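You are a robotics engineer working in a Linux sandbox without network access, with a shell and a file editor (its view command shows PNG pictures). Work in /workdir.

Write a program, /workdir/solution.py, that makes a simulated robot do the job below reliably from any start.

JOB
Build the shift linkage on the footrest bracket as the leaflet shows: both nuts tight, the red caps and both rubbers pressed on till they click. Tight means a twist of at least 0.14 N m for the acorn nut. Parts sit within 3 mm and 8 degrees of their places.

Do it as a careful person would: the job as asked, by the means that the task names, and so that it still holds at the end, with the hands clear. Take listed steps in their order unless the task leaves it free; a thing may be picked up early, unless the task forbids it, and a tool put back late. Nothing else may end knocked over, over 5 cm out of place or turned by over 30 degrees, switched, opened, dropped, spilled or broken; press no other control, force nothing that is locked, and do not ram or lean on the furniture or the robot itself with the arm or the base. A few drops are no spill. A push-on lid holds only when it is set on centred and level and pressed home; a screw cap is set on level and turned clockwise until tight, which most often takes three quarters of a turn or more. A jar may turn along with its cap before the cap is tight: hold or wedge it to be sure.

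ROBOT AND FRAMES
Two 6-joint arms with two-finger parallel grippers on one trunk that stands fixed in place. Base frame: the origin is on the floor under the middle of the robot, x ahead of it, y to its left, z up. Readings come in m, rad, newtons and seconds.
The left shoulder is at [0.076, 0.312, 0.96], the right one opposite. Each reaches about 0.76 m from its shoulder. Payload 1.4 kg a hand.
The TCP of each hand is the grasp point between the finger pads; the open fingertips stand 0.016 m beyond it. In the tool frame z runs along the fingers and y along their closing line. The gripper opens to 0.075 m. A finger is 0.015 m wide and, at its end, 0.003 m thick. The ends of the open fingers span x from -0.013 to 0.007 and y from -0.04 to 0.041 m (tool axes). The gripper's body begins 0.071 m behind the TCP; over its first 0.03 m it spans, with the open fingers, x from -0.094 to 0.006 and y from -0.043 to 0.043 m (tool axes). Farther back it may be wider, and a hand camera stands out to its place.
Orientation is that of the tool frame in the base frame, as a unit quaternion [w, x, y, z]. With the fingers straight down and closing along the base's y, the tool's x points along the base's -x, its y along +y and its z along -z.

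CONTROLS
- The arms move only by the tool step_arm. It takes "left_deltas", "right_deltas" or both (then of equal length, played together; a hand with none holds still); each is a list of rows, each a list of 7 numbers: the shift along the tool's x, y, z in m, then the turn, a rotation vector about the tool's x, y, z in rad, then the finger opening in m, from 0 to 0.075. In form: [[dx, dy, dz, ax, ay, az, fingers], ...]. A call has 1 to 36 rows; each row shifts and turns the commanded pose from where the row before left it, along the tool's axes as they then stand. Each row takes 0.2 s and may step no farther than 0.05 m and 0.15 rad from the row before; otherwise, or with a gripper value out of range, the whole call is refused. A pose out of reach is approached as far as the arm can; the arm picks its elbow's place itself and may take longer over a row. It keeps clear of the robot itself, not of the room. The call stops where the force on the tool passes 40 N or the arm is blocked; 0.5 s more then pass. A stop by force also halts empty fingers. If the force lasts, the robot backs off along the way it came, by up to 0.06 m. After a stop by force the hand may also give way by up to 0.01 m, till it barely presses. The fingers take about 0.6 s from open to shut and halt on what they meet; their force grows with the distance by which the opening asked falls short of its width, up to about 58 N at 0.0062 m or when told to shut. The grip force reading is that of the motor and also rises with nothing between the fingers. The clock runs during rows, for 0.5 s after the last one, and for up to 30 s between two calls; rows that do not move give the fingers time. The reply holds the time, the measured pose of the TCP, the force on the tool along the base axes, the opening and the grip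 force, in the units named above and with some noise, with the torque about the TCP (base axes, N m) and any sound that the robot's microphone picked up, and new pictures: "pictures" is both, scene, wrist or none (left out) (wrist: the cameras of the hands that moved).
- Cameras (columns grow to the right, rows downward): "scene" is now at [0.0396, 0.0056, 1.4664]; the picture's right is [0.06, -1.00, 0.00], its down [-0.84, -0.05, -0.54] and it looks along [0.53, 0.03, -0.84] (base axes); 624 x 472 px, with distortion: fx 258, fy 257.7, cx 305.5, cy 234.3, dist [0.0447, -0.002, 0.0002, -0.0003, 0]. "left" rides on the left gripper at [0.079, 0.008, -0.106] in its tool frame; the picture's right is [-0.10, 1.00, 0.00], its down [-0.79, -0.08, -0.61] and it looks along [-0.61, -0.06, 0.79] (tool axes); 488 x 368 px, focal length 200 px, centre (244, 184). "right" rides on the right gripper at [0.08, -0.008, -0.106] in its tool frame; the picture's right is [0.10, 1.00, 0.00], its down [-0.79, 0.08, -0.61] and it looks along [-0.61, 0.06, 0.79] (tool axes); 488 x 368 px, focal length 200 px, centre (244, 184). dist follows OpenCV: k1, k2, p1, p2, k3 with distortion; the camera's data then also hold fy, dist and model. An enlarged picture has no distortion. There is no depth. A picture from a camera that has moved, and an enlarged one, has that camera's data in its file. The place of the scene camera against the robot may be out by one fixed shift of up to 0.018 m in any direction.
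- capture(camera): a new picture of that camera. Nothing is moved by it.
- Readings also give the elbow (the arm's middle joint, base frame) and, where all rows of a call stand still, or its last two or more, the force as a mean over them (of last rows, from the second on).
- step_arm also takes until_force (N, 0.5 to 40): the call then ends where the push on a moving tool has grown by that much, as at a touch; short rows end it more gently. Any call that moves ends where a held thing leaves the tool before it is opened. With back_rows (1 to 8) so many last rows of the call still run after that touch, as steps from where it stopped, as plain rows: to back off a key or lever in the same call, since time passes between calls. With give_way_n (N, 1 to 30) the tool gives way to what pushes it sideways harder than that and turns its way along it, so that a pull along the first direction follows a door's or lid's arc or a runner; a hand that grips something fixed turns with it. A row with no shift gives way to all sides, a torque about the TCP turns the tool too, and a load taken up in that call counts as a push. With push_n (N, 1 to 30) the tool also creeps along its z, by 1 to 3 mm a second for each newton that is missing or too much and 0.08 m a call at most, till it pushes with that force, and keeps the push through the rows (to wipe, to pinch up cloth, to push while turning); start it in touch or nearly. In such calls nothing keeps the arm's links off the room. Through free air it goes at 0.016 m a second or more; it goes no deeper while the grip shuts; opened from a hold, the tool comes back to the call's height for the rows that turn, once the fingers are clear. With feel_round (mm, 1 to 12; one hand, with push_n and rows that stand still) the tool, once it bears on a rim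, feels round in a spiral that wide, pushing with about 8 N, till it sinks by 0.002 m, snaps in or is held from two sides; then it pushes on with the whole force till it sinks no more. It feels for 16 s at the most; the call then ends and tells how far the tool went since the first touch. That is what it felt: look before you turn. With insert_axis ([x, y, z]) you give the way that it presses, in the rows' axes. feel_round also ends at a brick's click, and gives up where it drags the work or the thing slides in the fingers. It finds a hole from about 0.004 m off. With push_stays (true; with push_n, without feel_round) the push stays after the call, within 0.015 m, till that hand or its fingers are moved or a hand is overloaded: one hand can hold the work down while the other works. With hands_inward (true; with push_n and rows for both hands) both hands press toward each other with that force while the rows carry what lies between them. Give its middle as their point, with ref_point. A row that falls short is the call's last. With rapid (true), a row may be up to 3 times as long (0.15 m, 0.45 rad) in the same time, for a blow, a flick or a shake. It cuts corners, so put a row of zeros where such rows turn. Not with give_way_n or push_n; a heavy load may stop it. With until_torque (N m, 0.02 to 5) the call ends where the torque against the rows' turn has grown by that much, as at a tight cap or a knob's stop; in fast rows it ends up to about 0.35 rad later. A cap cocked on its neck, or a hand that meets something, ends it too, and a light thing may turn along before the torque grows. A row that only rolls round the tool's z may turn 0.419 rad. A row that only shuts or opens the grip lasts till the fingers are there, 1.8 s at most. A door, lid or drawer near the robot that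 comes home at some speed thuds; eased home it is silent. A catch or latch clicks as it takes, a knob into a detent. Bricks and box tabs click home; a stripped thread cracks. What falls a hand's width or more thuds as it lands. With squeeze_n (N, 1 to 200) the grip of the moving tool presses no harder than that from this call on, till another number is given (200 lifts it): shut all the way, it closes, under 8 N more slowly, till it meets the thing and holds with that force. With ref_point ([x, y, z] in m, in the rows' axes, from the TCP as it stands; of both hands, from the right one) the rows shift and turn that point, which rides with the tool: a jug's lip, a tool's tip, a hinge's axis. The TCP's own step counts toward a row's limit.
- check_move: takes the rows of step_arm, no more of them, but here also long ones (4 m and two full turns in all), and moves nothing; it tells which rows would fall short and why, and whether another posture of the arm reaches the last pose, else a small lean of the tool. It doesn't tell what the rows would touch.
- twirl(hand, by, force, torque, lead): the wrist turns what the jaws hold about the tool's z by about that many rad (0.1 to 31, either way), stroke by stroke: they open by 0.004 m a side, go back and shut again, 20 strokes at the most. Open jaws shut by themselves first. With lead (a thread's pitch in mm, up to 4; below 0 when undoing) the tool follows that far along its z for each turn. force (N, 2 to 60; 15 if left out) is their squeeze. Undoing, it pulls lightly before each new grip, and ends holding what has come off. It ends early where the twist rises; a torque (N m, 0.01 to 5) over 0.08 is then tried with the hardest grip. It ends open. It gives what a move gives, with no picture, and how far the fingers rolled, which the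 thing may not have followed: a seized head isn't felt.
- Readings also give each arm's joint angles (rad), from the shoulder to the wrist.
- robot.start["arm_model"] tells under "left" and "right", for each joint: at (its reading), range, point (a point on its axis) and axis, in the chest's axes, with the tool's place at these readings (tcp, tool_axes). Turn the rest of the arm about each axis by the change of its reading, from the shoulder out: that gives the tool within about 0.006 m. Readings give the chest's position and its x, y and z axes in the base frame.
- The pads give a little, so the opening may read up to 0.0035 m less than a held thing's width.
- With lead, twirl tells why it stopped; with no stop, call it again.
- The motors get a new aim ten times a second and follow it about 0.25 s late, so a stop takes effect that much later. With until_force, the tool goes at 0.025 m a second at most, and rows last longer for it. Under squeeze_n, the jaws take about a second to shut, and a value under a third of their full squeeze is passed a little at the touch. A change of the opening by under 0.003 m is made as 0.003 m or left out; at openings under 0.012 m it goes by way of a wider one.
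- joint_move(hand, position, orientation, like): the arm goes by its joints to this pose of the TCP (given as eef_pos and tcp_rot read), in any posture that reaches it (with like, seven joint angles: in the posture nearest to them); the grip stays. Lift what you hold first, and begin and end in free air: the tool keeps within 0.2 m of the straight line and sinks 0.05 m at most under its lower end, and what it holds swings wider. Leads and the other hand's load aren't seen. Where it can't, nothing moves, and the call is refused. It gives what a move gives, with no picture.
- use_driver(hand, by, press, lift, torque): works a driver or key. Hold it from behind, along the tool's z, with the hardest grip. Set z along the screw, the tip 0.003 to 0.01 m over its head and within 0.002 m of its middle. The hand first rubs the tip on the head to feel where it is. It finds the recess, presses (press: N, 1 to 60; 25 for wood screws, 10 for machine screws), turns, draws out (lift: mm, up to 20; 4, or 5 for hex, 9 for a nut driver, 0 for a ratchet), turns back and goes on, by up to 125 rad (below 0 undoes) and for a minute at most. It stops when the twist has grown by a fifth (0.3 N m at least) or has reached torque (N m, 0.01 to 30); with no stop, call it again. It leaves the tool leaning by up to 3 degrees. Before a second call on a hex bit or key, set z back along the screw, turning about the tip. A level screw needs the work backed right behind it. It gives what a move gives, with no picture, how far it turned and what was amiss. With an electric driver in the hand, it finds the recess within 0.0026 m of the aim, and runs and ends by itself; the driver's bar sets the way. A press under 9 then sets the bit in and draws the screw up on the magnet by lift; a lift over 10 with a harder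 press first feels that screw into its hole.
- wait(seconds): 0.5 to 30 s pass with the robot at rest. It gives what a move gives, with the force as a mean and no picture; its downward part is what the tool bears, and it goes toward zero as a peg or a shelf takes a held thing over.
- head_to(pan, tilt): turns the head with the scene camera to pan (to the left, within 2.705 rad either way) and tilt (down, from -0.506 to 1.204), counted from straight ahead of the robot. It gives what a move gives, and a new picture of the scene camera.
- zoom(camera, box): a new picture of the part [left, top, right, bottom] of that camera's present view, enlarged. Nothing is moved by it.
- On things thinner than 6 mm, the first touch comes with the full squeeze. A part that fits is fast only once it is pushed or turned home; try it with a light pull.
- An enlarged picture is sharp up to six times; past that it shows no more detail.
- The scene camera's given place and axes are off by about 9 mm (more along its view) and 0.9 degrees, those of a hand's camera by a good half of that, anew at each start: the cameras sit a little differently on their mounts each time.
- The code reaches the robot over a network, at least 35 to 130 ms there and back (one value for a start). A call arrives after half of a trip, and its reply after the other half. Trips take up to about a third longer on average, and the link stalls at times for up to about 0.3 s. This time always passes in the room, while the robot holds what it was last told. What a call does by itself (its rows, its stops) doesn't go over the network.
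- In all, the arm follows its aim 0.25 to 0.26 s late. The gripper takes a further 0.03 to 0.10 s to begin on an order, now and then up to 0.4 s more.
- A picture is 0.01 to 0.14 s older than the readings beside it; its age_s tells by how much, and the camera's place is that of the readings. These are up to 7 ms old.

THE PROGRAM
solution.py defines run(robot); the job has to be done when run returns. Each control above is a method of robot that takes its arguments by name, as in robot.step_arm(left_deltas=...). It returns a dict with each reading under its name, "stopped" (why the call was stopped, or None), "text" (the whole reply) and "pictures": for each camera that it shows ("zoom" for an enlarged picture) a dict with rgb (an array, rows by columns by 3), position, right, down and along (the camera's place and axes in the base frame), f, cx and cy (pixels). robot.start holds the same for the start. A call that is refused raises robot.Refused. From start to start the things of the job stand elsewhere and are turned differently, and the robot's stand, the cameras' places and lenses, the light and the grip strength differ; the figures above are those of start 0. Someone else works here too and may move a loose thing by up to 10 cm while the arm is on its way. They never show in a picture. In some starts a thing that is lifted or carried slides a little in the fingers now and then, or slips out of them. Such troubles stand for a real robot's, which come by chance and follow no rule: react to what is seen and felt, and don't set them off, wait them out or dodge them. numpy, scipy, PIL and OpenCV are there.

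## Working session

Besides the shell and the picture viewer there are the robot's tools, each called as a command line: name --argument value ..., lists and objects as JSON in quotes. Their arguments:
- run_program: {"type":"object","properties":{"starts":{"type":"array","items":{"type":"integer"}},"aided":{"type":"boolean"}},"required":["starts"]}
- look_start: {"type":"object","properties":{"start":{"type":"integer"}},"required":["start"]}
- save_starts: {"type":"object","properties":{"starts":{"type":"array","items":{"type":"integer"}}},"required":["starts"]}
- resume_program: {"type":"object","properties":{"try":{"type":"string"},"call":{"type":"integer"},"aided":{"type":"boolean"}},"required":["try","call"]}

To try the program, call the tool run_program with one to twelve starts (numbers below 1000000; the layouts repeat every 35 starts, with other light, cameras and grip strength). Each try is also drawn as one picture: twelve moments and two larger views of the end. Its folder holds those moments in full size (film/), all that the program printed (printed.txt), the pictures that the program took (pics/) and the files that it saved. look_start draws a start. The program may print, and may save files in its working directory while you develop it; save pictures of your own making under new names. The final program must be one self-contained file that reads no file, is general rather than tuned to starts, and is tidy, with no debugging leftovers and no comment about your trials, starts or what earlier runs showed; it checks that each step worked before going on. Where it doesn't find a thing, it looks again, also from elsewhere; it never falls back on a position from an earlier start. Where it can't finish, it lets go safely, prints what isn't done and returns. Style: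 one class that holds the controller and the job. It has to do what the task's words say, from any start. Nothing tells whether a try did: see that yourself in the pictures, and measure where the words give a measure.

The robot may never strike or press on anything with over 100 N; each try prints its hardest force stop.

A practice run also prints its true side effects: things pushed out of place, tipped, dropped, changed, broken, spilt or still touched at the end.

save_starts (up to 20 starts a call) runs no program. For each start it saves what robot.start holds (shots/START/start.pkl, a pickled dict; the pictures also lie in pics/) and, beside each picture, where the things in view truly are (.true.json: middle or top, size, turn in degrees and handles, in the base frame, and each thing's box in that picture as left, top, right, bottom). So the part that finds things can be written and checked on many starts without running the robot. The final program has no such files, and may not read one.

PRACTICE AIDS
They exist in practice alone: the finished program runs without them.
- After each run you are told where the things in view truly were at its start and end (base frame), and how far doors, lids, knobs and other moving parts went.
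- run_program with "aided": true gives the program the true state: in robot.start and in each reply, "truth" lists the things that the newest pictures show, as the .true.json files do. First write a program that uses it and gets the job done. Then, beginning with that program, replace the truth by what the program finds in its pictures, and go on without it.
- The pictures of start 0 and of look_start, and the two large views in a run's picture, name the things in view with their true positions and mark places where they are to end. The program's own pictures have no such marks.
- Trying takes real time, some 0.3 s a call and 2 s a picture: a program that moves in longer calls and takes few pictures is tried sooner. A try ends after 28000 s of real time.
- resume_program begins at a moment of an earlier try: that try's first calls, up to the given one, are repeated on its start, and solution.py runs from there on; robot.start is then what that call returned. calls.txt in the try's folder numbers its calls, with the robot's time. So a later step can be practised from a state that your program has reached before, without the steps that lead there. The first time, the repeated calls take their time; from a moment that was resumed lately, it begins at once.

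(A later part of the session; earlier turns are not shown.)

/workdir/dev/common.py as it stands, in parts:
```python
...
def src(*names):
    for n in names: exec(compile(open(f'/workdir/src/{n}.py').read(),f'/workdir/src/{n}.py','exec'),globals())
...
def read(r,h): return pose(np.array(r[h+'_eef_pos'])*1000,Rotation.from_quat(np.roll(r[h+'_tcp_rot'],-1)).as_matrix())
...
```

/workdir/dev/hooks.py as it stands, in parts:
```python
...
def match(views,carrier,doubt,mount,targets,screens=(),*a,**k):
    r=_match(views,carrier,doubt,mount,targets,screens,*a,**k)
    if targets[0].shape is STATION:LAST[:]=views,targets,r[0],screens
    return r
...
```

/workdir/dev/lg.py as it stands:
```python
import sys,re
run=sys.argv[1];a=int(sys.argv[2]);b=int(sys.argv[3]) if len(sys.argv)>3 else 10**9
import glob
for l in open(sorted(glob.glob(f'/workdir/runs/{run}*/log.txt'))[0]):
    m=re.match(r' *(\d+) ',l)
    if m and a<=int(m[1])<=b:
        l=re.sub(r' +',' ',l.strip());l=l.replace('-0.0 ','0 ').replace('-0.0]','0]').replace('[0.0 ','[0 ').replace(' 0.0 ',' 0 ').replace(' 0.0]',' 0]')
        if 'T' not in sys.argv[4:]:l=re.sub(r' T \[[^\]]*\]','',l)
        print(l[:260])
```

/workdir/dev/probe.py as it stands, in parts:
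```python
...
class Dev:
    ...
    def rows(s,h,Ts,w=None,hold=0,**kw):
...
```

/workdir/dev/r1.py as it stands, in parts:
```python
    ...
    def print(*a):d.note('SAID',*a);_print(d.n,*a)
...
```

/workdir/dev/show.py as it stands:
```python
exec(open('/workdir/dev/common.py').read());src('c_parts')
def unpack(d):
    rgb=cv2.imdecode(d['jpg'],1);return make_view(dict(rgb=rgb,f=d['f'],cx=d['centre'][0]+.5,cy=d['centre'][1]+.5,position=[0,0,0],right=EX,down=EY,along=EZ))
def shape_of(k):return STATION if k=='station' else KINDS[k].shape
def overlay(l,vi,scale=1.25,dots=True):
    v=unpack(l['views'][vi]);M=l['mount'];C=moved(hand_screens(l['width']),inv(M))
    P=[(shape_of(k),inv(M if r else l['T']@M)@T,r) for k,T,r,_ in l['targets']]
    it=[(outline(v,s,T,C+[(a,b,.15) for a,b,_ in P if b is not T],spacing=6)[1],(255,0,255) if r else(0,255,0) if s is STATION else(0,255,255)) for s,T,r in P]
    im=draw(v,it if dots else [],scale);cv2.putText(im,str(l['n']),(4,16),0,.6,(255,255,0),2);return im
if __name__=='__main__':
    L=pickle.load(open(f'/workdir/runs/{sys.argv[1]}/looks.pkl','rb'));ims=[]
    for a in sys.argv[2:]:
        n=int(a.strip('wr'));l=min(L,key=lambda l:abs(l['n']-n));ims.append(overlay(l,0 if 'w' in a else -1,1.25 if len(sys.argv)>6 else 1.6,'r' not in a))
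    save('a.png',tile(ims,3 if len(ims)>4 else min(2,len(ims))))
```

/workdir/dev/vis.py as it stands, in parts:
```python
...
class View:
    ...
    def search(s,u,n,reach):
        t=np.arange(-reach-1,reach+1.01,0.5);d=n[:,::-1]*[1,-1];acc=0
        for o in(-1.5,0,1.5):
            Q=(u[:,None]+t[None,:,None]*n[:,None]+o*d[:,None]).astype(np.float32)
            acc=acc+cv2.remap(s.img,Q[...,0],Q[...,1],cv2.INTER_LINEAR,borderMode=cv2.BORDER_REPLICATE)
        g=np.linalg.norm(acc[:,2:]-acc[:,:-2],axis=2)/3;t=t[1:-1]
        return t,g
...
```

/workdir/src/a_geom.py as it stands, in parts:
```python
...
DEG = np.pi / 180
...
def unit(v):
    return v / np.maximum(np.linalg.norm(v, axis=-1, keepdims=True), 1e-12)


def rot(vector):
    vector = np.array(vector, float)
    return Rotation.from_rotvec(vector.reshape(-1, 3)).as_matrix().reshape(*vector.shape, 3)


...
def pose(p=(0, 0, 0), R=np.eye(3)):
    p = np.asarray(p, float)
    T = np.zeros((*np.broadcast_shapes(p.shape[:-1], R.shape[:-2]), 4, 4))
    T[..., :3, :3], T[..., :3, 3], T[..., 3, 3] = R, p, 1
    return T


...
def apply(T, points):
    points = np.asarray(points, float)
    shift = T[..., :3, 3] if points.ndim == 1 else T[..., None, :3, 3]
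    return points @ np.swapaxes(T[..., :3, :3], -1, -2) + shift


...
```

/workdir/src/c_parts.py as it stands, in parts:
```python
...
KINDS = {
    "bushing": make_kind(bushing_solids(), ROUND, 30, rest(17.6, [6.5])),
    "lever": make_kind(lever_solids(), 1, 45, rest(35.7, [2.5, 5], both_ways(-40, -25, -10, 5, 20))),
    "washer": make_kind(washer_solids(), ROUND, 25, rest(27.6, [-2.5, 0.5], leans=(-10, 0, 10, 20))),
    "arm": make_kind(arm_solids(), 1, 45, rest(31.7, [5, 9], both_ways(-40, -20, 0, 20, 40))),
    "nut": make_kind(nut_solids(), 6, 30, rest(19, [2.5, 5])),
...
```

View /workdir/runs/041_start3/film.png

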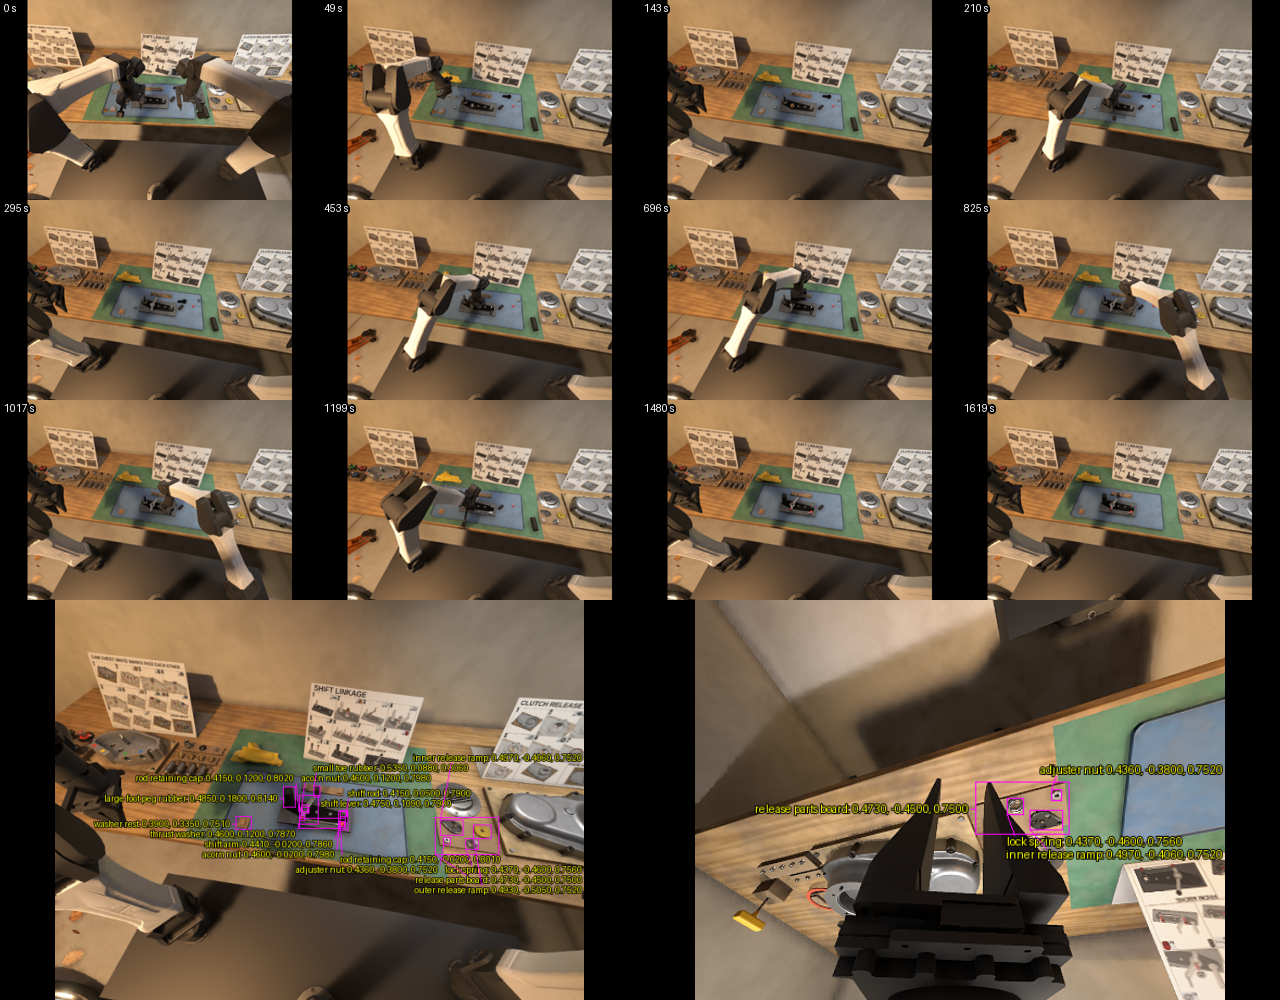

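```bash
cd /workdir; for s in 0 2 3 5; do d=runs/041_start$s; echo $s $(ls $d/pics | wc -l) first $(stat -c %y $d/pics/$(ls -tr $d/pics | head -1) | cut -c12-19) last $(stat -c %y $d/pics/$(ls -t $d/pics | head -1)| cut -c12-19) sol $(stat -c %y $d/solution.py | cut -c12-19) log $(stat -c %y $d/log.txt | cut -c12-19) film $(stat -c %y $d/film.png | cut -c12-19); done; head -30 runs/041_start3/calls.txt | cut -c1-150; ls runs/041_start3/pics | head -8; nproc; free -m; ps aux --sort=-%cpu | head -5 | cut -c1-200; du -sh runs/041_start3/*
```

```text
0 2074 first 00:00:00 last 00:00:00 sol 08:27:02 log 09:25:52 film 00:00:00
2 1402 first 00:00:00 last 00:00:00 sol 08:27:04 log 09:10:14 film 00:00:00
3 1632 first 00:00:00 last 00:00:00 sol 08:27:04 log 09:15:44 film 00:00:00
5 790 first 00:00:00 last 00:00:00 sol 08:27:04 log 08:39:16 film 00:00:00
1 4.0 s step_arm
2 7.9 s step_arm
3 9.1 s head_to
4 9.1 s zoom
5 10.2 s capture
6 10.3 s zoom
7 10.3 s zoom
8 10.4 s zoom
9 10.5 s zoom
10 10.5 s zoom
11 10.6 s zoom
12 10.7 s zoom
13 11.3 s capture
14 11.4 s zoom
15 11.5 s zoom
16 11.5 s zoom
17 11.6 s zoom
18 11.6 s zoom
19 11.7 s zoom
20 11.8 s zoom
21 29.5 s step_arm
22 29.6 s capture
23 29.6 s zoom
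24 34.5 s step_arm
25 34.6 s capture
26 38.6 s step_arm
27 38.7 s capture
28 43.5 s step_arm
29 43.6 s capture
30 49.4 s step_arm
000_left.json
000_left.png
000_right.json
000_right.png
000_scene.json
000_scene.png
004_scene.json
004_scene.png
2
               total        used        free      shared  buff/cache   available
Mem:            3984         270        3798          13          79        3713
Swap:              0           0           0
USER       PID %CPU %MEM    VSZ   RSS TTY      STAT START   TIME COMMAND
agent     7565  6.6  0.0   5884  3092 ?        S    11:17   0:00 bash /dev/fd/3
root         1  0.2  0.3  65916 13836 ?        S<Ll 00:12   1:56 /process_api --firecracker-init --addr 0.0.0.0:2024 --max-ws-buffer-size 32768 --block-local-connections --log-vsock-port 5002 --contro
root      5858  0.0  0.0      0     0 ?        I    05:57   0:02 [kworker/0:1-events]
32K	runs/041_start3/calls.txt
35M	runs/041_start3/checks.pkl
3.0M	runs/041_start3/film
1.5M	runs/041_start3/film.png
11M	runs/041_start3/heads.pkl
152K	runs/041_start3/log.txt
48M	runs/041_start3/looks.pkl
215M	runs/041_start3/pics
4.0K	runs/041_start3/printed.txt
92K	runs/041_start3/solution.py
```

```bash
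cd /workdir; python3 dev/lg.py 041_start5 45 106 | cut -c1-200
```

```text
45 step r 8 cmd [-95.4 -27.2 16.5] at [-195.3 -637.4 252.1] F [0 -0.8 0.1] w 75.0/0
45 CHECKPOINT bushing
45 STEP bushing
45 CHECKPOINT survey45
53 SURVEY rod 1.09 was 1.20 cap 1.86 cap 1.86 bus 1.64 lev 1.53 peg 1.50 arm 1.49 toe 1.61 nut 1.49 nut 1.45
53 TRUTH
53 PICK bushing left cost 0.2 direct from [-5.8 347.1 -4.1] z [0 0 -10.0] x [0 -10.0 0] place z [0 0 -10.0] x [0 10.0 0] open 32.6
54 step l 14 cmd [150.5 75.1 -197.6] at [-8.4 346.1 65.1] F [-0.2 -0.1 0.6] w 33.1/0
56 look sc 0.45/538 d [5.0 -2.8 -1.1 -0.4 0.9 0.3] bushing 0.79 at [-6.1 346.4 -4.2] -0.0
57 step l 2 cmd [-2.5 3.2 -15.4] at [-0.6 347.4 49.3] F [-0.1 0 0.7] w 33.1/0
58 step l 1 cmd [-5.7 -0.1 -0.3] at [-8.3 345.5 43.8] F [0.8 0.2 0.1] w 33.1/0
60 look sc 0.56/528 d [0.9 -1.9 0.6 0 -0.2 0] bushing 0.75 at [-5.8 347.6 -4.3] -0.0
61 step l 1 cmd [1.4 4.7 3.7] at [-8.2 347.9 46.7] F [0 -0.3 -1.4] w 33.1/0
63 look sc 0.58/520 d [0.3 0.2 0.2 0.1 -0.1 0] bushing 0.72 at [-5.4 347.7 -4.2] -0.0
64 step l 2 cmd [0.9 -0.5 -18.5] at [-4.1 351.8 34.5] F [0.5 0.6 -0.4] w 33.1/0
65 step l 1 cmd [-1.4 -3.9 -6.2] at [-5.4 348.8 28.9] F [0 -0.7 -0.1] w 33.1/0
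67 look sc 0.59/545 d [-0.9 0.4 1.1 0 -0.3 0.2] bushing 0.65 at [-5.2 347.6 -4.1] -0.0
68 step l 2 cmd [0 -1.3 -11.6] at [-7.6 347.6 17.2] F [-1.5 -0.7 0.5] w 33.1/0
69 step l 1 cmd [1.6 0.3 0.7] at [-4.9 349.9 18.2] F [2.1 1.1 0] w 33.1/0
70 step l 1 cmd [-0.2 -1.2 0.2] at [-4.5 348.8 17.5] F [0.3 -0.9 -0.5] w 33.1/0
72 look sc 0.60/547 d [0.2 -0.6 0.1 0 -0.1 0] bushing 0.61 at [-5.1 347.5 -3.9] -0.0
73 step l 3 cmd [0 0 0] at [-4.8 347.8 17.7] F [0.8 -0.1 0.7] w 26.9/25 {'squeeze_n': 30}
74 step l 2 cmd [0 0 0] at [-4.8 347.8 17.7] F [0.3 0.2 -0.2] w 32.9/0
75 step l 5 cmd [2.4 1.8 44.6] at [-7.9 345.9 55.8] F [0.2 0.1 0.7] w 32.9/0
75 SAID bushing: the fingers did not shut on the bushing
76 step l 3 cmd [0.2 1.1 -5.5] at [-5.6 347.1 56.3] F [-0.6 -0.9 0.6] w 32.9/0
77 step l 14 cmd [-118.7 111.6 203.2] at [-186.0 357.7 253.6] F [-0.1 0.8 -0.4] w 32.9/0
78 step r 3 cmd [0 0 0] at [-195.6 -637.4 251.9] F [0.7 0.5 -0.4] w 75.0/0
78 CHECKPOINT survey78
86 SURVEY rod 1.06 was 1.20 cap 1.86 cap 1.86 bus 1.62 lev 1.56 peg 1.49 arm 1.48 toe 1.60 nut 1.52 nut 1.45
86 TRUTH
86 PICK bushing left cost 0.2 direct from [-5.5 347.0 -4.0] z [0 0 -10.0] x [0 -10.0 0] place z [0 0 -10.0] x [0 10.0 0] open 32.6
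87 step l 13 cmd [142.6 70.9 -195.4] at [-7.7 343.8 66.1] F [0.3 0.5 0.1] w 32.9/0
89 look sc 0.58/525 d [0.8 0.7 -0.5 0.1 0.5 0.5] bushing 0.73 at [-6.2 347.5 -4.0] -0.0
90 step l 2 cmd [-0.3 3.0 -17.0] at [-3.9 348.5 51.1] F [-0.5 0 0.2] w 32.9/0
92 look sc 0.55/536 d [1.1 -1.7 0.2 0 0.1 -0.1] bushing 0.75 at [-5.6 347.5 -4.1] -0.0
93 step l 3 cmd [-3.3 0.1 -22.7] at [-4.6 349.5 28.2] F [0.8 0.7 0.8] w 32.9/0
95 look sc 0.55/548 d [-0.5 -1.1 0 0 -0.1 -0.1] bushing 0.67 at [-4.8 347.5 -4.1] -0.0
96 step l 1 cmd [-0.4 -0.6 -9.7] at [-6.1 346.2 17.6] F [-1.5 -1.1 0.4] w 32.9/0
97 step l 1 cmd [0.9 1.1 0.4] at [-7.0 347.1 17.7] F [-1.3 0.6 0.4] w 32.9/0
98 step l 1 cmd [1.5 0.5 0.4] at [-5.6 348.2 17.0] F [0.2 -0.9 0.2] w 32.9/0
99 step l 1 cmd [0.5 -0.1 0.9] at [-5.1 348.7 18.1] F [-1.0 0.1 0.3] w 32.9/0
101 look sc 0.57/546 d [0.8 -0.2 0.6 0 -0.3 0.1] bushing 0.64 at [-4.8 347.5 -3.9] -0.0
102 step l 3 cmd [0 0 0] at [-4.1 349.1 18.1] F [1.1 0.4 0.7] w 25.7/26 {'squeeze_n': 30}
103 step l 2 cmd [0 0 0] at [-5.0 348.5 18.3] F [-0.8 -0.3 -0.5] w 32.8/0
104 step l 5 cmd [2.5 1.8 45.0] at [-6.7 348.1 59.2] F [0.3 -0.3 -1.1] w 32.8/0
104 SAID bushing: the fingers did not shut on the bushing
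105 step l 3 cmd [-0.9 0.5 -3.6] at [-6.0 349.5 58.4] F [-0.8 0.8 0.1] w 32.8/0
106 step l 14 cmd [-118.7 110.2 201.1] at [-187.3 357.0 255.5] F [1.0 2.1 -0.2] w 32.8/0
```

```bash
cd /workdir; export OMP_NUM_THREADS=1; python3 dev/show.py 041_start5 101w 101; python3 dev/lg.py 041_start5 107 275 | grep -E "squeeze|PICK|SAID|held" | cut -c1-220 | head -30
```

```text
115 PICK bushing left cost 0.2 direct from [-4.7 347.0 -3.9] z [0 0 -10.0] x [0 -10.0 0] place z [0 0 -10.0] x [0 10.0 0] open 32.6
130 step l 3 cmd [0 0 0] at [-3.1 348.4 18.2] F [-0.8 0.3 -0.1] w 25.7/26 {'squeeze_n': 30}
132 SAID bushing: the fingers did not shut on the bushing
143 PICK bushing left cost 0.2 direct from [-3.7 346.9 -3.9] z [0 0 -10.0] x [0 -10.0 0] place z [0 0 -10.0] x [0 10.0 0] open 32.6
166 step l 3 cmd [0 0 0] at [-4.5 347.3 17.8] F [-0.3 0 0.1] w 25.7/26 {'squeeze_n': 30}
168 SAID bushing: the fingers did not shut on the bushing
179 PICK bushing left cost 0.2 direct from [-4.7 346.8 -3.8] z [0 0 -10.0] x [0 -10.0 0] place z [0 0 -10.0] x [0 10.0 0] open 32.6
193 step l 3 cmd [0 0 0] at [-4.5 347.1 18.0] F [0.1 0.2 0.2] w 25.7/31 {'squeeze_n': 30}
195 SAID bushing: the fingers did not shut on the bushing
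206 PICK bushing left cost 0.2 direct from [-4.7 347.0 -4.2] z [0 0 -10.0] x [0 -10.0 0] place z [0 0 -10.0] x [0 10.0 0] open 32.6
239 step l 3 cmd [0 0 0] at [-3.4 349.1 21.1] F [-0.7 0.1 -0.7] w 16.4/26 {'squeeze_n': 30}
244 look sc 0.59/522 d [0.6 0 0.5 0.1 -0.1 0] held 0.73 slid [0.3 -0.1 -0.1 -0.1 1.4 0] at [-4.0 347.8 19.2] tilt [0.3 1.2] yaw 0.1 TRUE [-5.0 346.0 27.0] t1 y108.0
247 look sc 0.72/1450 d [-0.6 -2.4 0.4 0.6 0 0.3] held 0.65 slid [0.3 -0.3 -0.6 0 -1.3 0] at [-5.3 39.8 80.0] tilt [-0.2 2.0] yaw -179.4 TRUE [-5.0 42.0 89.0] t1 y-72.0
250 look sc 0.72/1307 d [0 -0.3 0 0.0 0.1 -0.1] held 0.67 slid [0.3 -0.3 -0.6 0 -1.3 0] at [-5.0 40.4 58.5] tilt [0 0.5] yaw -179.7 TRUE [-5.0 42.0 68.0] t0 y-72.0
253 look sc 0.73/1280 d [-0.4 -0.1 -0.4 0 0 0] held 0.68 slid [0.3 -0.3 -0.6 0 -1.3 0] at [-5.8 40.1 55.5] tilt [0.2 0.4] yaw -179.8 TRUE [-5.0 42.0 65.0] t0 y-72.0
256 look sc 0.72/1282 d [0.3 -0.2 -0.1 0 0 0.1] held 0.62 slid [0.3 -0.3 -0.6 0 -1.3 0] at [-5.9 39.7 52.6] tilt [0.3 0] yaw -179.9 TRUE [-5.0 41.0 62.0] t1 y-72.0
259 look sc 0.73/1269 d [-0.6 -0.7 0.3 0 0.0 0] held 0.56 slid [0.3 -0.3 -0.6 0 -1.3 0] at [-5.2 38.9 47.6] tilt [0.2 0] yaw -179.9 TRUE [-5.0 40.0 57.0] t1 y-72.0
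262 look sc 0.75/1243 d [-0.5 -0.7 -0.5 0 0.0 -0.1] held 0.50 slid [0.3 -0.3 -0.6 0 -1.3 0] at [-5.5 38.8 38.0] tilt [0 0.2] yaw -180.0 TRUE [-5.0 40.0 48.0] t1 y-72.0
265 look sc 0.73/1223 d [-0.3 0 0.1 -0.1 -0.1 0] held 0.51 slid [0.3 -0.3 -0.6 0 -1.3 0] at [-5.5 38.7 31.7] tilt [-0.1 0.3] yaw -179.9 TRUE [-5.0 40.0 41.0] t1 y-72.0
268 look sc 0.75/1213 d [-0.1 0.2 0.1 -0.1 0 0] held 0.55 slid [0.3 -0.3 -0.6 0 -1.3 0] at [-5.4 38.9 25.2] tilt [0.2 0.2] yaw 180.0 TRUE [-5.0 40.0 35.0] t1 y-72.0
```

View /workdir/tmp/a.png

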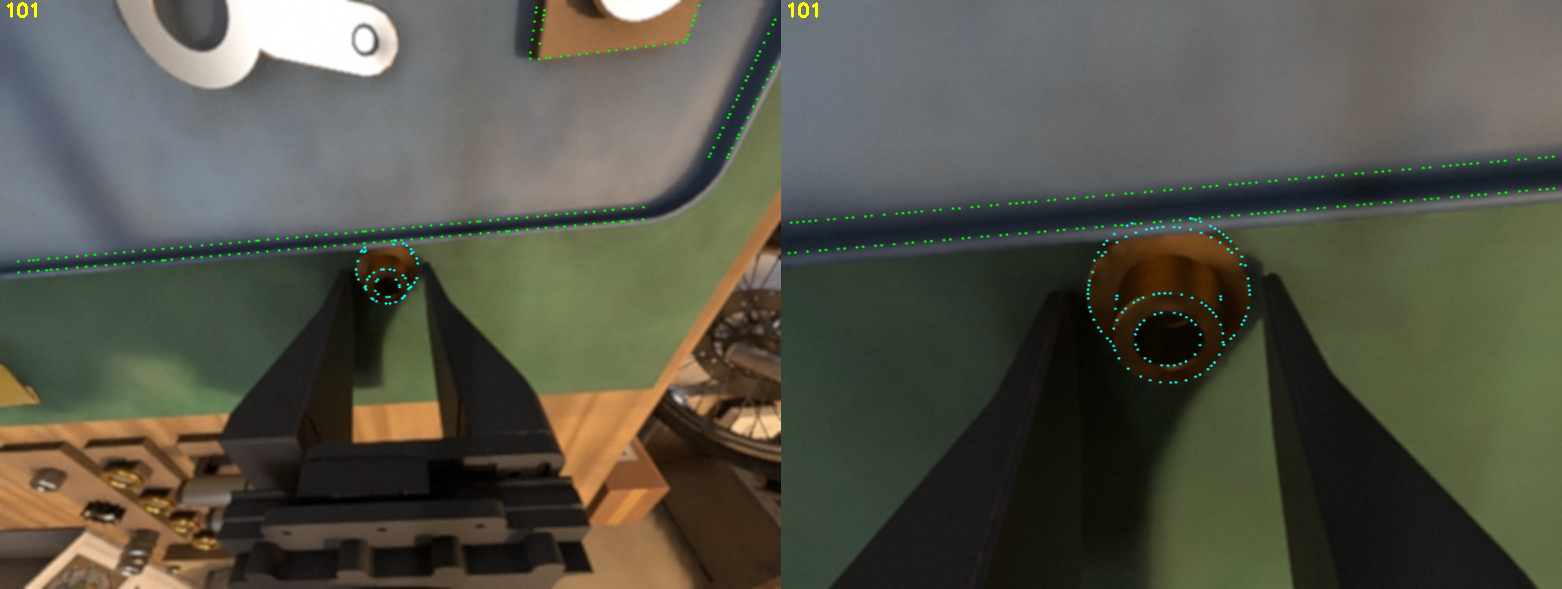

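```bash
cd /workdir; export OMP_NUM_THREADS=1; cat > dev/st.py <<'E'
# st.py RUN : per step: calls, taps, held-part bias near the seat (est - true; along-sight, across, z)
exec(open('/workdir/dev/common.py').read());src('c_parts');import re
def arr(s):return np.array(s.split(),float)
for d in sorted(glob.glob(f'/workdir/runs/{sys.argv[1]}*/log.txt')):
    print(d.split('/')[-2]);rows=[];cur=None
    for l in open(d):
        n=int(l.split()[0]) if l.split()[0].isdigit() else 0
        if m:=re.search(r'PICK (.*?) (left|right) cost (\S+) (\w+) from \[(.*?)\].*place z \[(.*?)\] x \[(.*?)\]',l):
            cur=dict(kind=m[1],hand=m[2][0],n=n,how=m[4],src=arr(m[5]),z=arr(m[6])/10,x=arr(m[7])/10,e=[],taps=0,said='',end=n,place=0);rows.append(cur)
        if not cur:continue
        if 'PLACE' in l:cur['place']=n
        if 'TAP' in l:cur['taps']+=1
        if 'SAID' in l and not cur['said'] and 'built' not in l:cur['said']=l.split('SAID')[1].strip()[:50]
        if 'BUILT' in l or 'SAID' in l and cur['end']==cur['n']:cur['end']=n
        if m:=re.search(r'held \S+ slid \[(.*?)\] at \[(.*?)\] tilt \[(.*?)\] yaw (\S+) TRUE \[(.*?)\]',l):
            P=arr(m[2]);K=KINDS[cur['kind']].shape.points;t=arr(m[3])*DEG;T=pose(P,rot([-t[1],t[0],0])@rot([0,0,float(m[4])*DEG]))
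            if cur['place'] and abs(P[1])<130 and P[2]<112:cur['e'].append(apply(T,(K.max(0)+K.min(0))/2)-arr(m[5]))
    for r in rows:
        o=''
        if r['e']:
            e=np.mean(r['e'][:6],0);s=unit((106*r['z']-79.5*r['x'])*[1,1,0]);o=f"far {e@s:4.1f} side {np.cross(s,e)[2]:4.1f} z {e[2]:4.1f}"
        print(f" {r['n']:4d} {r['kind'][:6]:6s} {r['hand']} {r['how'][0]} from {r['src'][0]:4.0f},{r['src'][1]:4.0f} pick {r['place']-r['n'] if r['place'] else 0:3d} place {r['end']-r['place'] if r['place'] else 0:3d} taps {r['taps']} {o} {r['said']}")
E
python3 dev/st.py 041
```

```text
041_start0
   53 bushin l d from  -89, 348 pick  18 place  37 taps 0 far  0.9 side -0.1 z -0.6 
  117 lever  l d from   35, 255 pick  18 place 190 taps 0 far  0.9 side  0.3 z  0.3 
  334 washer l d from  -75, 256 pick  26 place  28 taps 0 far  0.9 side  0.1 z -0.6 
  397 arm    r d from   16,-189 pick  20 place  51 taps 0 far  1.7 side  0.5 z -0.4 
  477 nut    l d from  -15, 191 pick   0 place   0 taps 0  pivot nut: the nut is not where it was seen
  533 nut    l d from  -15, 191 pick  35 place 157 taps 0 far -0.0 side  0.2 z  1.6 
  735 nut    r d from  -23,-396 pick  64 place 207 taps 0 far  2.7 side -0.2 z -1.4 
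 1015 rod    l d from  120, -10 pick  27 place  49 taps 0 far -1.0 side -0.1 z  1.1 
 1100 cap    l d from  164, 168 pick  22 place  54 taps 0 far  0.2 side  0.4 z  0.8 
 1185 cap    r d from  -13,-355 pick  22 place  61 taps 0 far  0.9 side  0.1 z -0.3 
 1306 peg ru r d from  149,-292 pick  47 place  90 taps 0 far -3.5 side  0.7 z  0.7 
 1488 toe ru r r from  -18,-201 pick   0 place   0 taps 0  
 1528 toe ru r d from  -89,-249 pick  26 place 368 taps 0 far  0.8 side  0.5 z  1.6 toe rubber: the toe rubber does not go on
 1933 toe ru r d from  -81,-291 pick  19 place  38 taps 0 far  0.7 side -0.1 z  0.3 
041_start2
   53 bushin l d from  -55, 351 pick   0 place   0 taps 0  bushing: the fingers did not shut on the bushing
   86 bushin l d from  -55, 350 pick   0 place   0 taps 0  bushing: the fingers did not shut on the bushing
  118 bushin l d from  -56, 350 pick  22 place  40 taps 0 far  1.2 side -0.2 z -0.4 
  189 lever  l d from   35, 255 pick  18 place 158 taps 0 far  0.9 side  0.2 z  0.1 
  374 washer l d from  -75, 255 pick  18 place  36 taps 0 far  1.7 side  0.1 z -1.3 
  437 arm    r d from   10,-215 pick  30 place  57 taps 0 far  2.2 side  0.4 z -0.3 
  534 nut    l d from  -12, 169 pick  51 place 174 taps 0 far  1.2 side -0.0 z  0.7 
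  768 nut    r d from   97,-394 pick  54 place 220 taps 0 far  1.2 side  0.1 z  0.0 shaft nut: the right arm cannot reach that far
041_start3
   55 bushin l d from  -85, 311 pick  19 place  33 taps 0 far  0.2 side -0.3 z -0.4 
  116 lever  l d from   77, 252 pick  19 place 113 taps 0 far -0.1 side -0.5 z  0.2 
  257 washer l d from  -75, 256 pick  18 place  40 taps 0 far  1.1 side -0.3 z -0.9 
  324 arm    r d from  135,-232 pick   0 place   0 taps 0  shift arm: the arm is not where it was seen
  342 arm    r d from   83,-196 pick  22 place  63 taps 0 far  0.4 side  0.1 z  0.3 
  436 nut    l d from  -31, 167 pick  18 place 173 taps 0 far  1.2 side  0.1 z -0.1 
  636 nut    r d from  112,-308 pick  24 place 180 taps 0 far  1.0 side  0.4 z  0.2 
  849 rod    l d from  120, -10 pick  50 place  98 taps 0 far  0.3 side  0.3 z  1.7 
 1006 cap    l d from  163, 264 pick  50 place  54 taps 0 far  0.3 side -0.2 z  0.7 
 1153 cap    r d from   55,-266 pick  23 place  38 taps 0 far  1.7 side  0.2 z -2.3 
 1250 peg ru r r from  -26,-391 pick   0 place   0 taps 0  
 1317 peg ru r d from   55,-314 pick  27 place  61 taps 0 far  0.7 side  1.3 z  0.1 
 1442 toe ru r r from   43,-184 pick   0 place   0 taps 0  
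 1489 toe ru r d from  -79,-293 pick  25 place  36 taps 0 far  0.5 side -0.5 z  0.3 
041_start5
   53 bushin l d from   -6, 347 pick   0 place   0 taps 0  bushing: the fingers did not shut on the bushing
   86 bushin l d from   -6, 347 pick   0 place   0 taps 0  bushing: the fingers did not shut on the bushing
  115 bushin l d from   -5, 347 pick   0 place   0 taps 0  bushing: the fingers did not shut on the bushing
  143 bushin l d from   -4, 347 pick   0 place   0 taps 0  bushing: the fingers did not shut on the bushing
  179 bushin l d from   -5, 347 pick   0 place   0 taps 0  bushing: the fingers did not shut on the bushing
  206 bushin l d from   -5, 347 pick  38 place  29 taps 0 far  1.5 side -0.4 z -1.6 
  282 lever  l d from   35, 255 pick  23 place 213 taps 0 far -0.3 side -0.1 z  1.1 washer: no grip brings the washer to its place
```

```bash
cd /workdir; cat > dev/lk.py <<'E'
# lk.py RUN a b : compact trace: one line per look with the moves before it
import sys,re,glob
run,a,b=sys.argv[1],int(sys.argv[2]),int(sys.argv[3]);mv=[];F=''
def c(s):return s.replace('-0.0','0').replace('0.0','0') if 0 else ' '.join('0' if abs(float(x))<.05 else x for x in s.split())
for l in open(sorted(glob.glob(f'/workdir/runs/{run}*/log.txt'))[0]):
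    m=re.match(r' *(\d+) +(.*)',l)
    if not m or not a<=int(m[1])<=b or 'CHECKP' in l:continue
    n,l=m[1],m[2]
    if m:=re.match(r'step . \d+ cmd \[(.*?)\] at \[(.*?)\] F \[(.*?)\] T \[.*?\] w (\S+)(.*)',l):
        mv.append(f'{float(m[1].split()[2]):.0f}'+(m[5].strip() and ' '+m[5].strip()[:70]));F=' '.join(f'{float(x):.0f}' for x in m[3].split())+' w'+m[4];at=m[2]
    elif l.startswith('look'):
        o=f"{n} dz {','.join(mv)} F {F} sc{l[8:12]}";mv=[]
        if m:=re.search(r'held (\S+) slid \[(.*?)\] at \[(.*?)\] tilt \[(.*?)\] yaw (\S+)( TRUE .*)?',l):o+=f" h{m[1]} [{c(m[3])}] t[{c(m[4])}] y{m[5]}"+(f" sl[{c(m[2])}]" if 's' in sys.argv[4:] else '')+(m[6] or '').replace('.0','').replace('TRUE','T')
        else:o+=f' tcp[{at}]'+re.sub(r'.*?\]','',l,count=1)
        print(o)
    else:print(n,l[:170])
E
python3 dev/lk.py 041_start5 282 518
```

```text
282 SURVEY rod 1.05 was 1.22 cap 1.86 cap 1.86 lev 1.55 peg 1.48 arm 1.46 toe 1.60 nut 1.50 nut 1.47
282 TRUTH bus[-5.0 40.0 34.0]t0
282 PICK lever left cost 0.13 direct from [34.6 255.1 0.7] z [-1.0 1.4 -9.8] x [-5.7 8.0 1.7] place z [-1.3 1.1 -9.8] x [-7.5 6.3 1.7] open 50.7
285 dz -214 F 1 0 -1 w50.4/0 sc0.66 tcp[35.8 253.6 68.5] built 0.00 lever 0.64 at [35.2 256.9 0.7] -15.3
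288 dz -18 F -2 0 0 w50.4/0 sc0.62 tcp[38.0 255.6 51.0] built 0.00 lever 0.57 at [35.2 256.9 0.7] -15.4
291 dz -21 F 0 -1 -0 w50.4/0 sc0.54 tcp[36.7 256.3 31.0] built 0.00 lever 0.58 at [35.3 256.9 0.9] -15.3
295 dz -11,0 F 2 1 0 w50.4/0 sc0.53 tcp[36.5 255.2 20.0] built 0.00 lever 0.60 at [35.9 256.8 1.2] -14.7
299 dz 0,0 F 2 1 1 w50.4/0 sc0.55 tcp[37.2 255.5 20.7] built 0.00 lever 0.60 at [35.9 256.8 1.4] -14.8
302 dz 0 {'squeeze_n': 45} F -1 1 1 w34.6/41 sc0.56 tcp[38.1 254.3 20.8] built 0.00 lever 0.59 at [36.8 257.6 1.4] -15.7
305 dz 25 F 1 1 -2 w34.6/41 sc0.62 h0.66 [32.0 257.5 15.3] t[0.9 -0.6] y-15.5 T [44 242 39] t1 y-15
305 PLACE lever
308 dz 61 F -2 1 0 w34.6/41 sc0.64 h0.68 [-1.8 39.1 82.6] t[-0.7 -0.5] y-0.3 T [13 29 106] t1 y0
313 dz -23,0,1 F -1 0 -1 w34.6/41 sc0.67 h0.65 [-5.3 38.4 58.5] t[0.1 -0.4] y0.1 T [10 28 81] t1 y0
319 dz 1,0,1,1 F 1 0 -1 w34.5/40 sc0.68 h0.65 [-5.5 40.3 57.5] t[0.3 -0.2] y0.1 T [10 30 80] t1 y0
322 dz 1 F 0 0 -1 w34.5/41 sc0.66 h0.64 [-5.7 40.4 58.2] t[0.4 -0.2] y0.2 T [10 31 81] t1 y0
325 dz -2 F 2 0 -0 w34.5/41 sc0.67 h0.65 [-5.2 40.4 57.1] t[0.2 -0.1] y-0.1 T [10 30 80] t1 y0
328 dz -2 F 0 -1 -1 w34.5/41 sc0.67 h0.66 [-5.2 40.4 55.9] t[0.1 0] y-0.2 T [10 31 79] t1 y0
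331 dz -2 F -1 -0 -1 w34.5/41 sc0.66 h0.67 [-4.2 40.1 55.6] t[-0.1 0.1] y-0.2 T [11 30 78] t1 y0
334 dz -2 F -0 0 -1 w34.5/41 sc0.66 h0.68 [-3.1 39.5 54.7] t[-0.4 0.2] y-0.0 T [12 30 78] t1 y0
337 dz -2 F -1 1 -1 w34.5/41 sc0.69 h0.68 [-3.1 39.3 52.9] t[-0.5 0.3] y-0.1 T [12 30 76] t1 y0
340 dz -2 F -1 -1 0 w34.5/40 sc0.68 h0.68 [-3.6 39.0 50.3] t[-0.4 0.4] y0.1 T [11 29 73] t2 y0
343 dz -5 F -0 -0 -0 w34.5/41 sc0.70 h0.64 [-4.9 39.5 44.9] t[-0.2 0.3] y0.1 T [10 30 68] t1 y0
346 dz -3 F -2 1 -0 w34.5/41 sc0.68 h0.67 [-5.7 39.9 41.7] t[0.2 0.1] y0.1 T [10 30 65] t1 y0
349 dz -2 F -1 1 0 w34.5/41 sc0.69 h0.66 [-5.6 39.9 40.9] t[0.3 0.1] y0.1 T [10 30 64] t1 y0
352 dz -2 F -1 1 2 w34.5/40 sc0.70 h0.66 [-5.6 39.9 40.9] t[0.3 0.1] y0.1 T [10 30 64] t1 y0
355 dz -2 F 1 0 4 w34.5/41 sc0.70 h0.66 [-5.7 40.0 41.0] t[0.3 0.1] y0.0 T [10 30 64] t1 y0
358 dz -2 F 0 -0 3 w34.5/41 sc0.70 h0.65 [-5.6 39.9 40.9] t[0.3 0.1] y0.1 T [10 30 64] t1 y0
362 dz 11,6 F -2 1 -2 w34.5/41 sc0.67 h0.67 [-5.4 39.7 42.8] t[-0.6 0.6] y0.7 T [10 30 66] t1 y0
366 dz 2,0 F -4 1 -1 w34.5/41 sc0.70 h0.71 [-5.2 39.6 46.8] t[-0.2 0.5] y0.5 T [10 30 70] t1 y0
369 dz -3 F -4 2 -2 w34.5/41 sc0.68 h0.70 [-5.2 39.6 47.3] t[-0.1 0.3] y0.4 T [10 30 70] t1 y0
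372 dz -3 F -1 0 -2 w34.5/41 sc0.70 h0.70 [-5.2 39.6 45.2] t[0 0.1] y-0.0 T [10 30 68] t0 y0
375 dz -2 F -1 0 0 w34.5/41 sc0.70 h0.69 [-5.2 39.7 42.9] t[0.2 0.1] y-0.1 T [10 30 66] t0 y0
378 dz -2 F -2 2 0 w34.5/40 sc0.71 h0.68 [-5.2 39.6 41.8] t[0.1 0.1] y-0.1 T [10 30 65] t0 y0
381 dz -2 F 2 -1 1 w34.5/41 sc0.73 h0.69 [-5.2 39.7 41.0] t[0.2 0.1] y-0.1 T [10 30 64] t0 y0
384 dz -2 F -2 0 1 w34.5/40 sc0.71 h0.70 [-5.2 39.7 41.0] t[0.2 0.1] y-0.2 T [10 30 64] t0 y0
387 dz -2 F -1 1 1 w34.5/40 sc0.69 h0.69 [-5.2 39.8 41.0] t[0.2 0.1] y-0.2 T [10 30 64] t0 y0
390 dz -2 F -2 1 4 w34.5/40 sc0.71 h0.69 [-5.1 39.7 40.8] t[0.2 0.1] y-0.1 T [10 30 64] t0 y0
393 dz -2 F 0 0 4 w34.5/40 sc0.71 h0.69 [-5.1 39.8 40.4] t[0.1 0] y-0.1 T [10 30 63] t0 y0
396 dz -2 F 0 0 4 w34.5/40 sc0.69 h0.67 [-5.0 39.7 40.1] t[0.1 0] y-0.1 T [10 30 63] t0 y0
400 dz 18,6 F -1 2 -2 w34.5/41 sc0.68 h0.67 [-5.0 39.6 42.2] t[-0.3 0.1] y0.3 T [10 29 65] t0 y0
404 dz 3,-0 F -0 -0 -1 w34.5/40 sc0.69 h0.66 [-4.9 39.7 46.4] t[0.1 0.1] y-0.1 T [10 30 69] t0 y0
407 dz -2 F 0 1 -1 w34.5/41 sc0.70 h0.66 [-5.0 39.7 46.5] t[0.1 0.1] y-0.1 T [10 30 69] t0 y0
410 dz -2 F -2 0 -1 w34.5/40 sc0.71 h0.68 [-5.0 39.6 45.1] t[0 0.1] y-0.1 T [10 30 67] t0 y0
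413 dz -2 F 0 -0 -1 w34.5/41 sc0.71 h0.66 [-5.0 39.6 45.2] t[0 0.1] y-0.1 T [10 30 67] t0 y0
416 dz -2 F -4 1 -1 w34.5/41 sc0.69 h0.66 [-5.0 39.7 41.7] t[-0.2 0.2] y-0.1 T [10 30 64] t0 y0
419 dz -2 F -2 1 -1 w34.5/41 sc0.71 h0.66 [-5.0 39.7 41.5] t[-0.1 0.2] y-0.1 T [10 30 64] t0 y0
422 dz -2 F -2 1 -0 w34.5/41 sc0.70 h0.66 [-5.0 39.7 40.5] t[-0.1 0.1] y-0.1 T [10 30 63] t0 y0
425 dz -2 F -4 2 2 w34.5/41 sc0.69 h0.65 [-4.9 39.7 40.3] t[0 0.1] y-0.0 T [10 29 63] t0 y0
428 dz -2 F -2 1 3 w34.5/40 sc0.70 h0.65 [-5.0 39.7 40.4] t[0.1 0] y-0.1 T [10 29 63] t0 y0
432 dz 14,6 F -1 -0 -2 w34.5/41 sc0.69 h0.68 [-5.2 39.5 47.1] t[-0.2 0] y0.5 T [10 30 70] t0 y0
438 dz -1,-1,-4,-1 F 0 -0 -0 w34.5/40 sc0.69 h0.68 [-5.0 39.7 47.5] t[-0.2 -0.2] y0.5 T [11 29 70] t0 y0
442 dz -1,-1 F -2 0 -2 w34.5/41 sc0.70 h0.66 [-4.9 39.7 46.0] t[0 -0.2] y-0.0 T [11 29 68] t1 y0
445 dz -2 F -4 2 -1 w34.5/41 sc0.71 h0.67 [-5.0 39.7 44.6] t[0 -0.2] y-0.1 T [11 29 67] t1 y0
448 dz -2 F -1 0 -1 w34.5/40 sc0.70 h0.67 [-5.0 39.7 42.9] t[-0.1 -0.1] y-0.1 T [11 29 65] t1 y0
451 dz -2 F -1 0 2 w34.5/40 sc0.71 h0.65 [-4.9 39.7 40.1] t[0.1 -0.2] y-0.1 T [11 29 62] t1 y-1
454 dz -2 F 1 -1 2 w34.5/41 sc0.70 h0.65 [-5.0 39.7 40.2] t[-0.1 -0.1] y-0.1 T [11 29 62] t1 y-1
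457 dz -2 F -0 -0 3 w34.5/41 sc0.71 h0.65 [-5.0 39.8 40.2] t[-0.2 -0.1] y-0.1 T [11 29 62] t1 y-1
460 dz -2 F -0 -0 3 w34.5/40 sc0.70 h0.65 [-5.0 39.7 40.2] t[-0.2 -0.1] y-0.1 T [11 29 62] t1 y-1
463 dz -2 F -3 2 2 w34.5/41 sc0.71 h0.65 [-5.0 39.7 40.1] t[-0.2 -0.1] y-0.1 T [11 29 62] t1 y-1
466 dz -2 F -2 0 5 w34.5/40 sc0.72 h0.65 [-4.5 39.6 39.3] t[-0.1 0] y-0.1 T [11 29 62] t1 y-1
470 dz 24,5 F -4 2 -2 w34.5/40 sc0.66 h0.67 [-4.7 39.4 47.9] t[0.4 -0.1] y0.2 T [11 29 71] t1 y0
477 dz -2,-2,-1,-0,0 F -1 -0 -1 w34.5/40 sc0.71 h0.66 [-4.8 39.4 44.7] t[-0.3 0.2] y0.2 T [11 30 68] t1 y0
480 dz -2 F -0 -0 -2 w34.5/41 sc0.69 h0.65 [-4.8 39.5 43.3] t[-0.3 0.2] y0.2 T [11 30 67] t1 y0
483 dz -3 F -3 1 -2 w34.5/40 sc0.70 h0.65 [-4.7 39.5 43.3] t[-0.2 0.2] y0.2 T [11 30 66] t1 y0
486 dz -2 F 1 -1 -1 w34.5/41 sc0.70 h0.65 [-4.9 39.6 41.0] t[-0.3 0.3] y0.0 T [11 30 64] t1 y0
489 dz -3 F -2 -0 -2 w34.5/40 sc0.72 h0.64 [-4.6 39.5 39.3] t[-0.2 0.3] y0.1 T [11 30 63] t1 y0
492 dz -2 F -1 -0 0 w34.5/40 sc0.71 h0.58 [-4.5 39.5 38.8] t[-0.3 0.3] y0.1 T [11 29 62] t0 y0
495 dz -7 F -1 1 3 w34.5/40 sc0.72 h0.53 [-4.5 39.4 38.7] t[-0.3 0.3] y0.1 T [11 29 62] t1 y0
498 dz -7 F -1 -0 5 w34.5/40 sc0.73 h0.54 [-4.5 39.4 38.6] t[-0.2 0.2] y0.1 T [11 29 62] t1 y0
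501 dz -7 F -3 1 9 w34.5/41 sc0.70 h0.54 [-4.5 39.5 38.7] t[-0.1 0.2] y-0.0 T [11 29 62] t1 y0
504 dz -7 F -0 0 11 w34.5/40 sc0.74 h0.54 [-4.4 39.4 36.6] t[0.1 0.1] y0.0 T [11 29 60] t1 y0
507 dz -7 F -0 -1 14 w34.5/41 sc0.72 h0.54 [-4.3 39.4 36.6] t[0.1 0.1] y0.0 T [11 29 60] t1 y0
510 dz -7 F -0 -0 14 w34.5/40 sc0.73 h0.50 [-4.3 39.3 35.1] t[-0.1 0.2] y-0.0 T [12 29 58] t1 y1
513 dz -7 F -1 0 16 w34.3/40 sc0.74 h0.42 [-4.3 39.4 30.8] t[0.1 0.1] y-0.0 T [12 29 54] t2 y2
518 dz 56,0,40 F -0 0 -0 w44.3/0 sc0.69 tcp[10.7 31.5 100.0] built 0.00 0.69 lv 2.2
518 BUILT lever 0.69 [-0.4 0.5 4.4 1.6 2.8 2.1] True
518 STEP washer
```

```bash
cd /workdir; export OMP_NUM_THREADS=1; for s in 0 2 3 5; do grep -E "TRUTH" runs/041_start$s/log.txt | grep lev | head -4 | cut -c1-200; done; python3 dev/lk.py 041_start5 512 520 s; python3 dev/lg.py 041_start5 513 518 | cut -c1-150; python3 dev/show.py 041_start5 518 513
```

```text
 334 TRUTH bus[-5.0 40.0 35.0]t3 lev[10.0 28.0 54.0]t4
 397 TRUTH bus[-5.0 40.0 35.0]t3 lev[10.0 28.0 54.0]t4 was[-6.0 40.0 44.0]t3
 477 TRUTH lev[10.0 28.0 54.0]t4 was[-6.0 40.0 44.0]t3 arm[-24.0 -100.0 42.0]t0
 533 TRUTH bus[-5.0 40.0 35.0]t3 lev[10.0 28.0 54.0]t4 was[-6.0 40.0 44.0]t3 arm[-24.0 -100.0 42.0]t0
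 374 TRUTH bus[-5.0 40.0 35.0]t3 lev[10.0 29.0 54.0]t4
 437 TRUTH bus[-5.0 40.0 34.0]t2 lev[10.0 29.0 54.0]t3 was[-5.0 40.0 44.0]t2
 534 TRUTH bus[-5.0 40.0 35.0]t3 lev[10.0 29.0 54.0]t3 was[-5.0 40.0 44.0]t3 arm[-24.0 -100.0 42.0]t0
 768 TRUTH bus[-5.0 40.0 34.0]t0 lev[8.0 29.0 54.0]t1 was[-5.0 40.0 43.0]t0 arm[-23.0 -100.0 42.0]t0 nut[-5.0 40.0 54.0]t0
 257 TRUTH bus[-5.0 40.0 35.0]t3 lev[11.0 30.0 54.0]t4
 324 TRUTH bus[-5.0 40.0 35.0]t3 lev[11.0 30.0 54.0]t4 was[-5.0 40.0 44.0]t3
 342 TRUTH lev[11.0 30.0 54.0]t4 was[-5.0 40.0 44.0]t3
 436 TRUTH bus[-5.0 40.0 35.0]t3 lev[12.0 30.0 54.0]t4 was[-5.0 40.0 44.0]t4 arm[-23.0 -101.0 42.0]t0
 527 TRUTH bus[-5.0 40.0 35.0]t3 lev[12.0 29.0 53.0]t5
 537 TRUTH bus[-5.0 40.0 35.0]t3 lev[12.0 29.0 53.0]t5
 547 TRUTH bus[-5.0 40.0 35.0]t3 lev[12.0 29.0 53.0]t5
 557 TRUTH bus[-5.0 40.0 35.0]t3 lev[12.0 29.0 53.0]t5
513 dz  F  sc0.74 h0.42 [-4.3 39.4 30.8] t[0.1 0.1] y-0.0 sl[0.1 0 0.4 0.3 0.7 -0.3] T [12 29 54] t2 y2
518 dz 56,0,40 F -0 0 -0 w44.3/0 sc0.69 tcp[10.7 31.5 100.0] built 0.00 0.69 lv 2.2
518 BUILT lever 0.69 [-0.4 0.5 4.4 1.6 2.8 2.1] True
518 STEP washer
513 look sc 0.74/1126 d [-0.2 0.3 0.4 0.1 0 0.1] built 0.00 held 0.42 slid [0.1 0 0.4 0.3 0.7 -0.3] at [-4.3 39.4 30.8] tilt [0.1 0.1] yaw 0 TRUE [12.
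514 step l 3 cmd [8.5 -3.1 55.8] at [-2.5 37.5 55.7] F [-4.1 2.3 -2.8] w 34.3/39
515 step l 2 cmd [0 0 0] at [7.8 33.3 60.9] F [-1.3 -0.5 -0.3] w 44.3/0
516 step l 5 cmd [0.2 -0.9 40.2] at [10.7 31.5 100.0] F [-0.1 0.3 -0.2] w 44.3/0
518 look sc 0.69/1546 d [2.0 -0.7 -1.7 -0.1 -0.1 -0.1] built 0.00 0.69 lv 2.2
518 BUILT lever 0.69 [-0.4 0.5 4.4 1.6 2.8 2.1] True
518 CHECKPOINT washer
518 STEP washer
518 CHECKPOINT survey518
```

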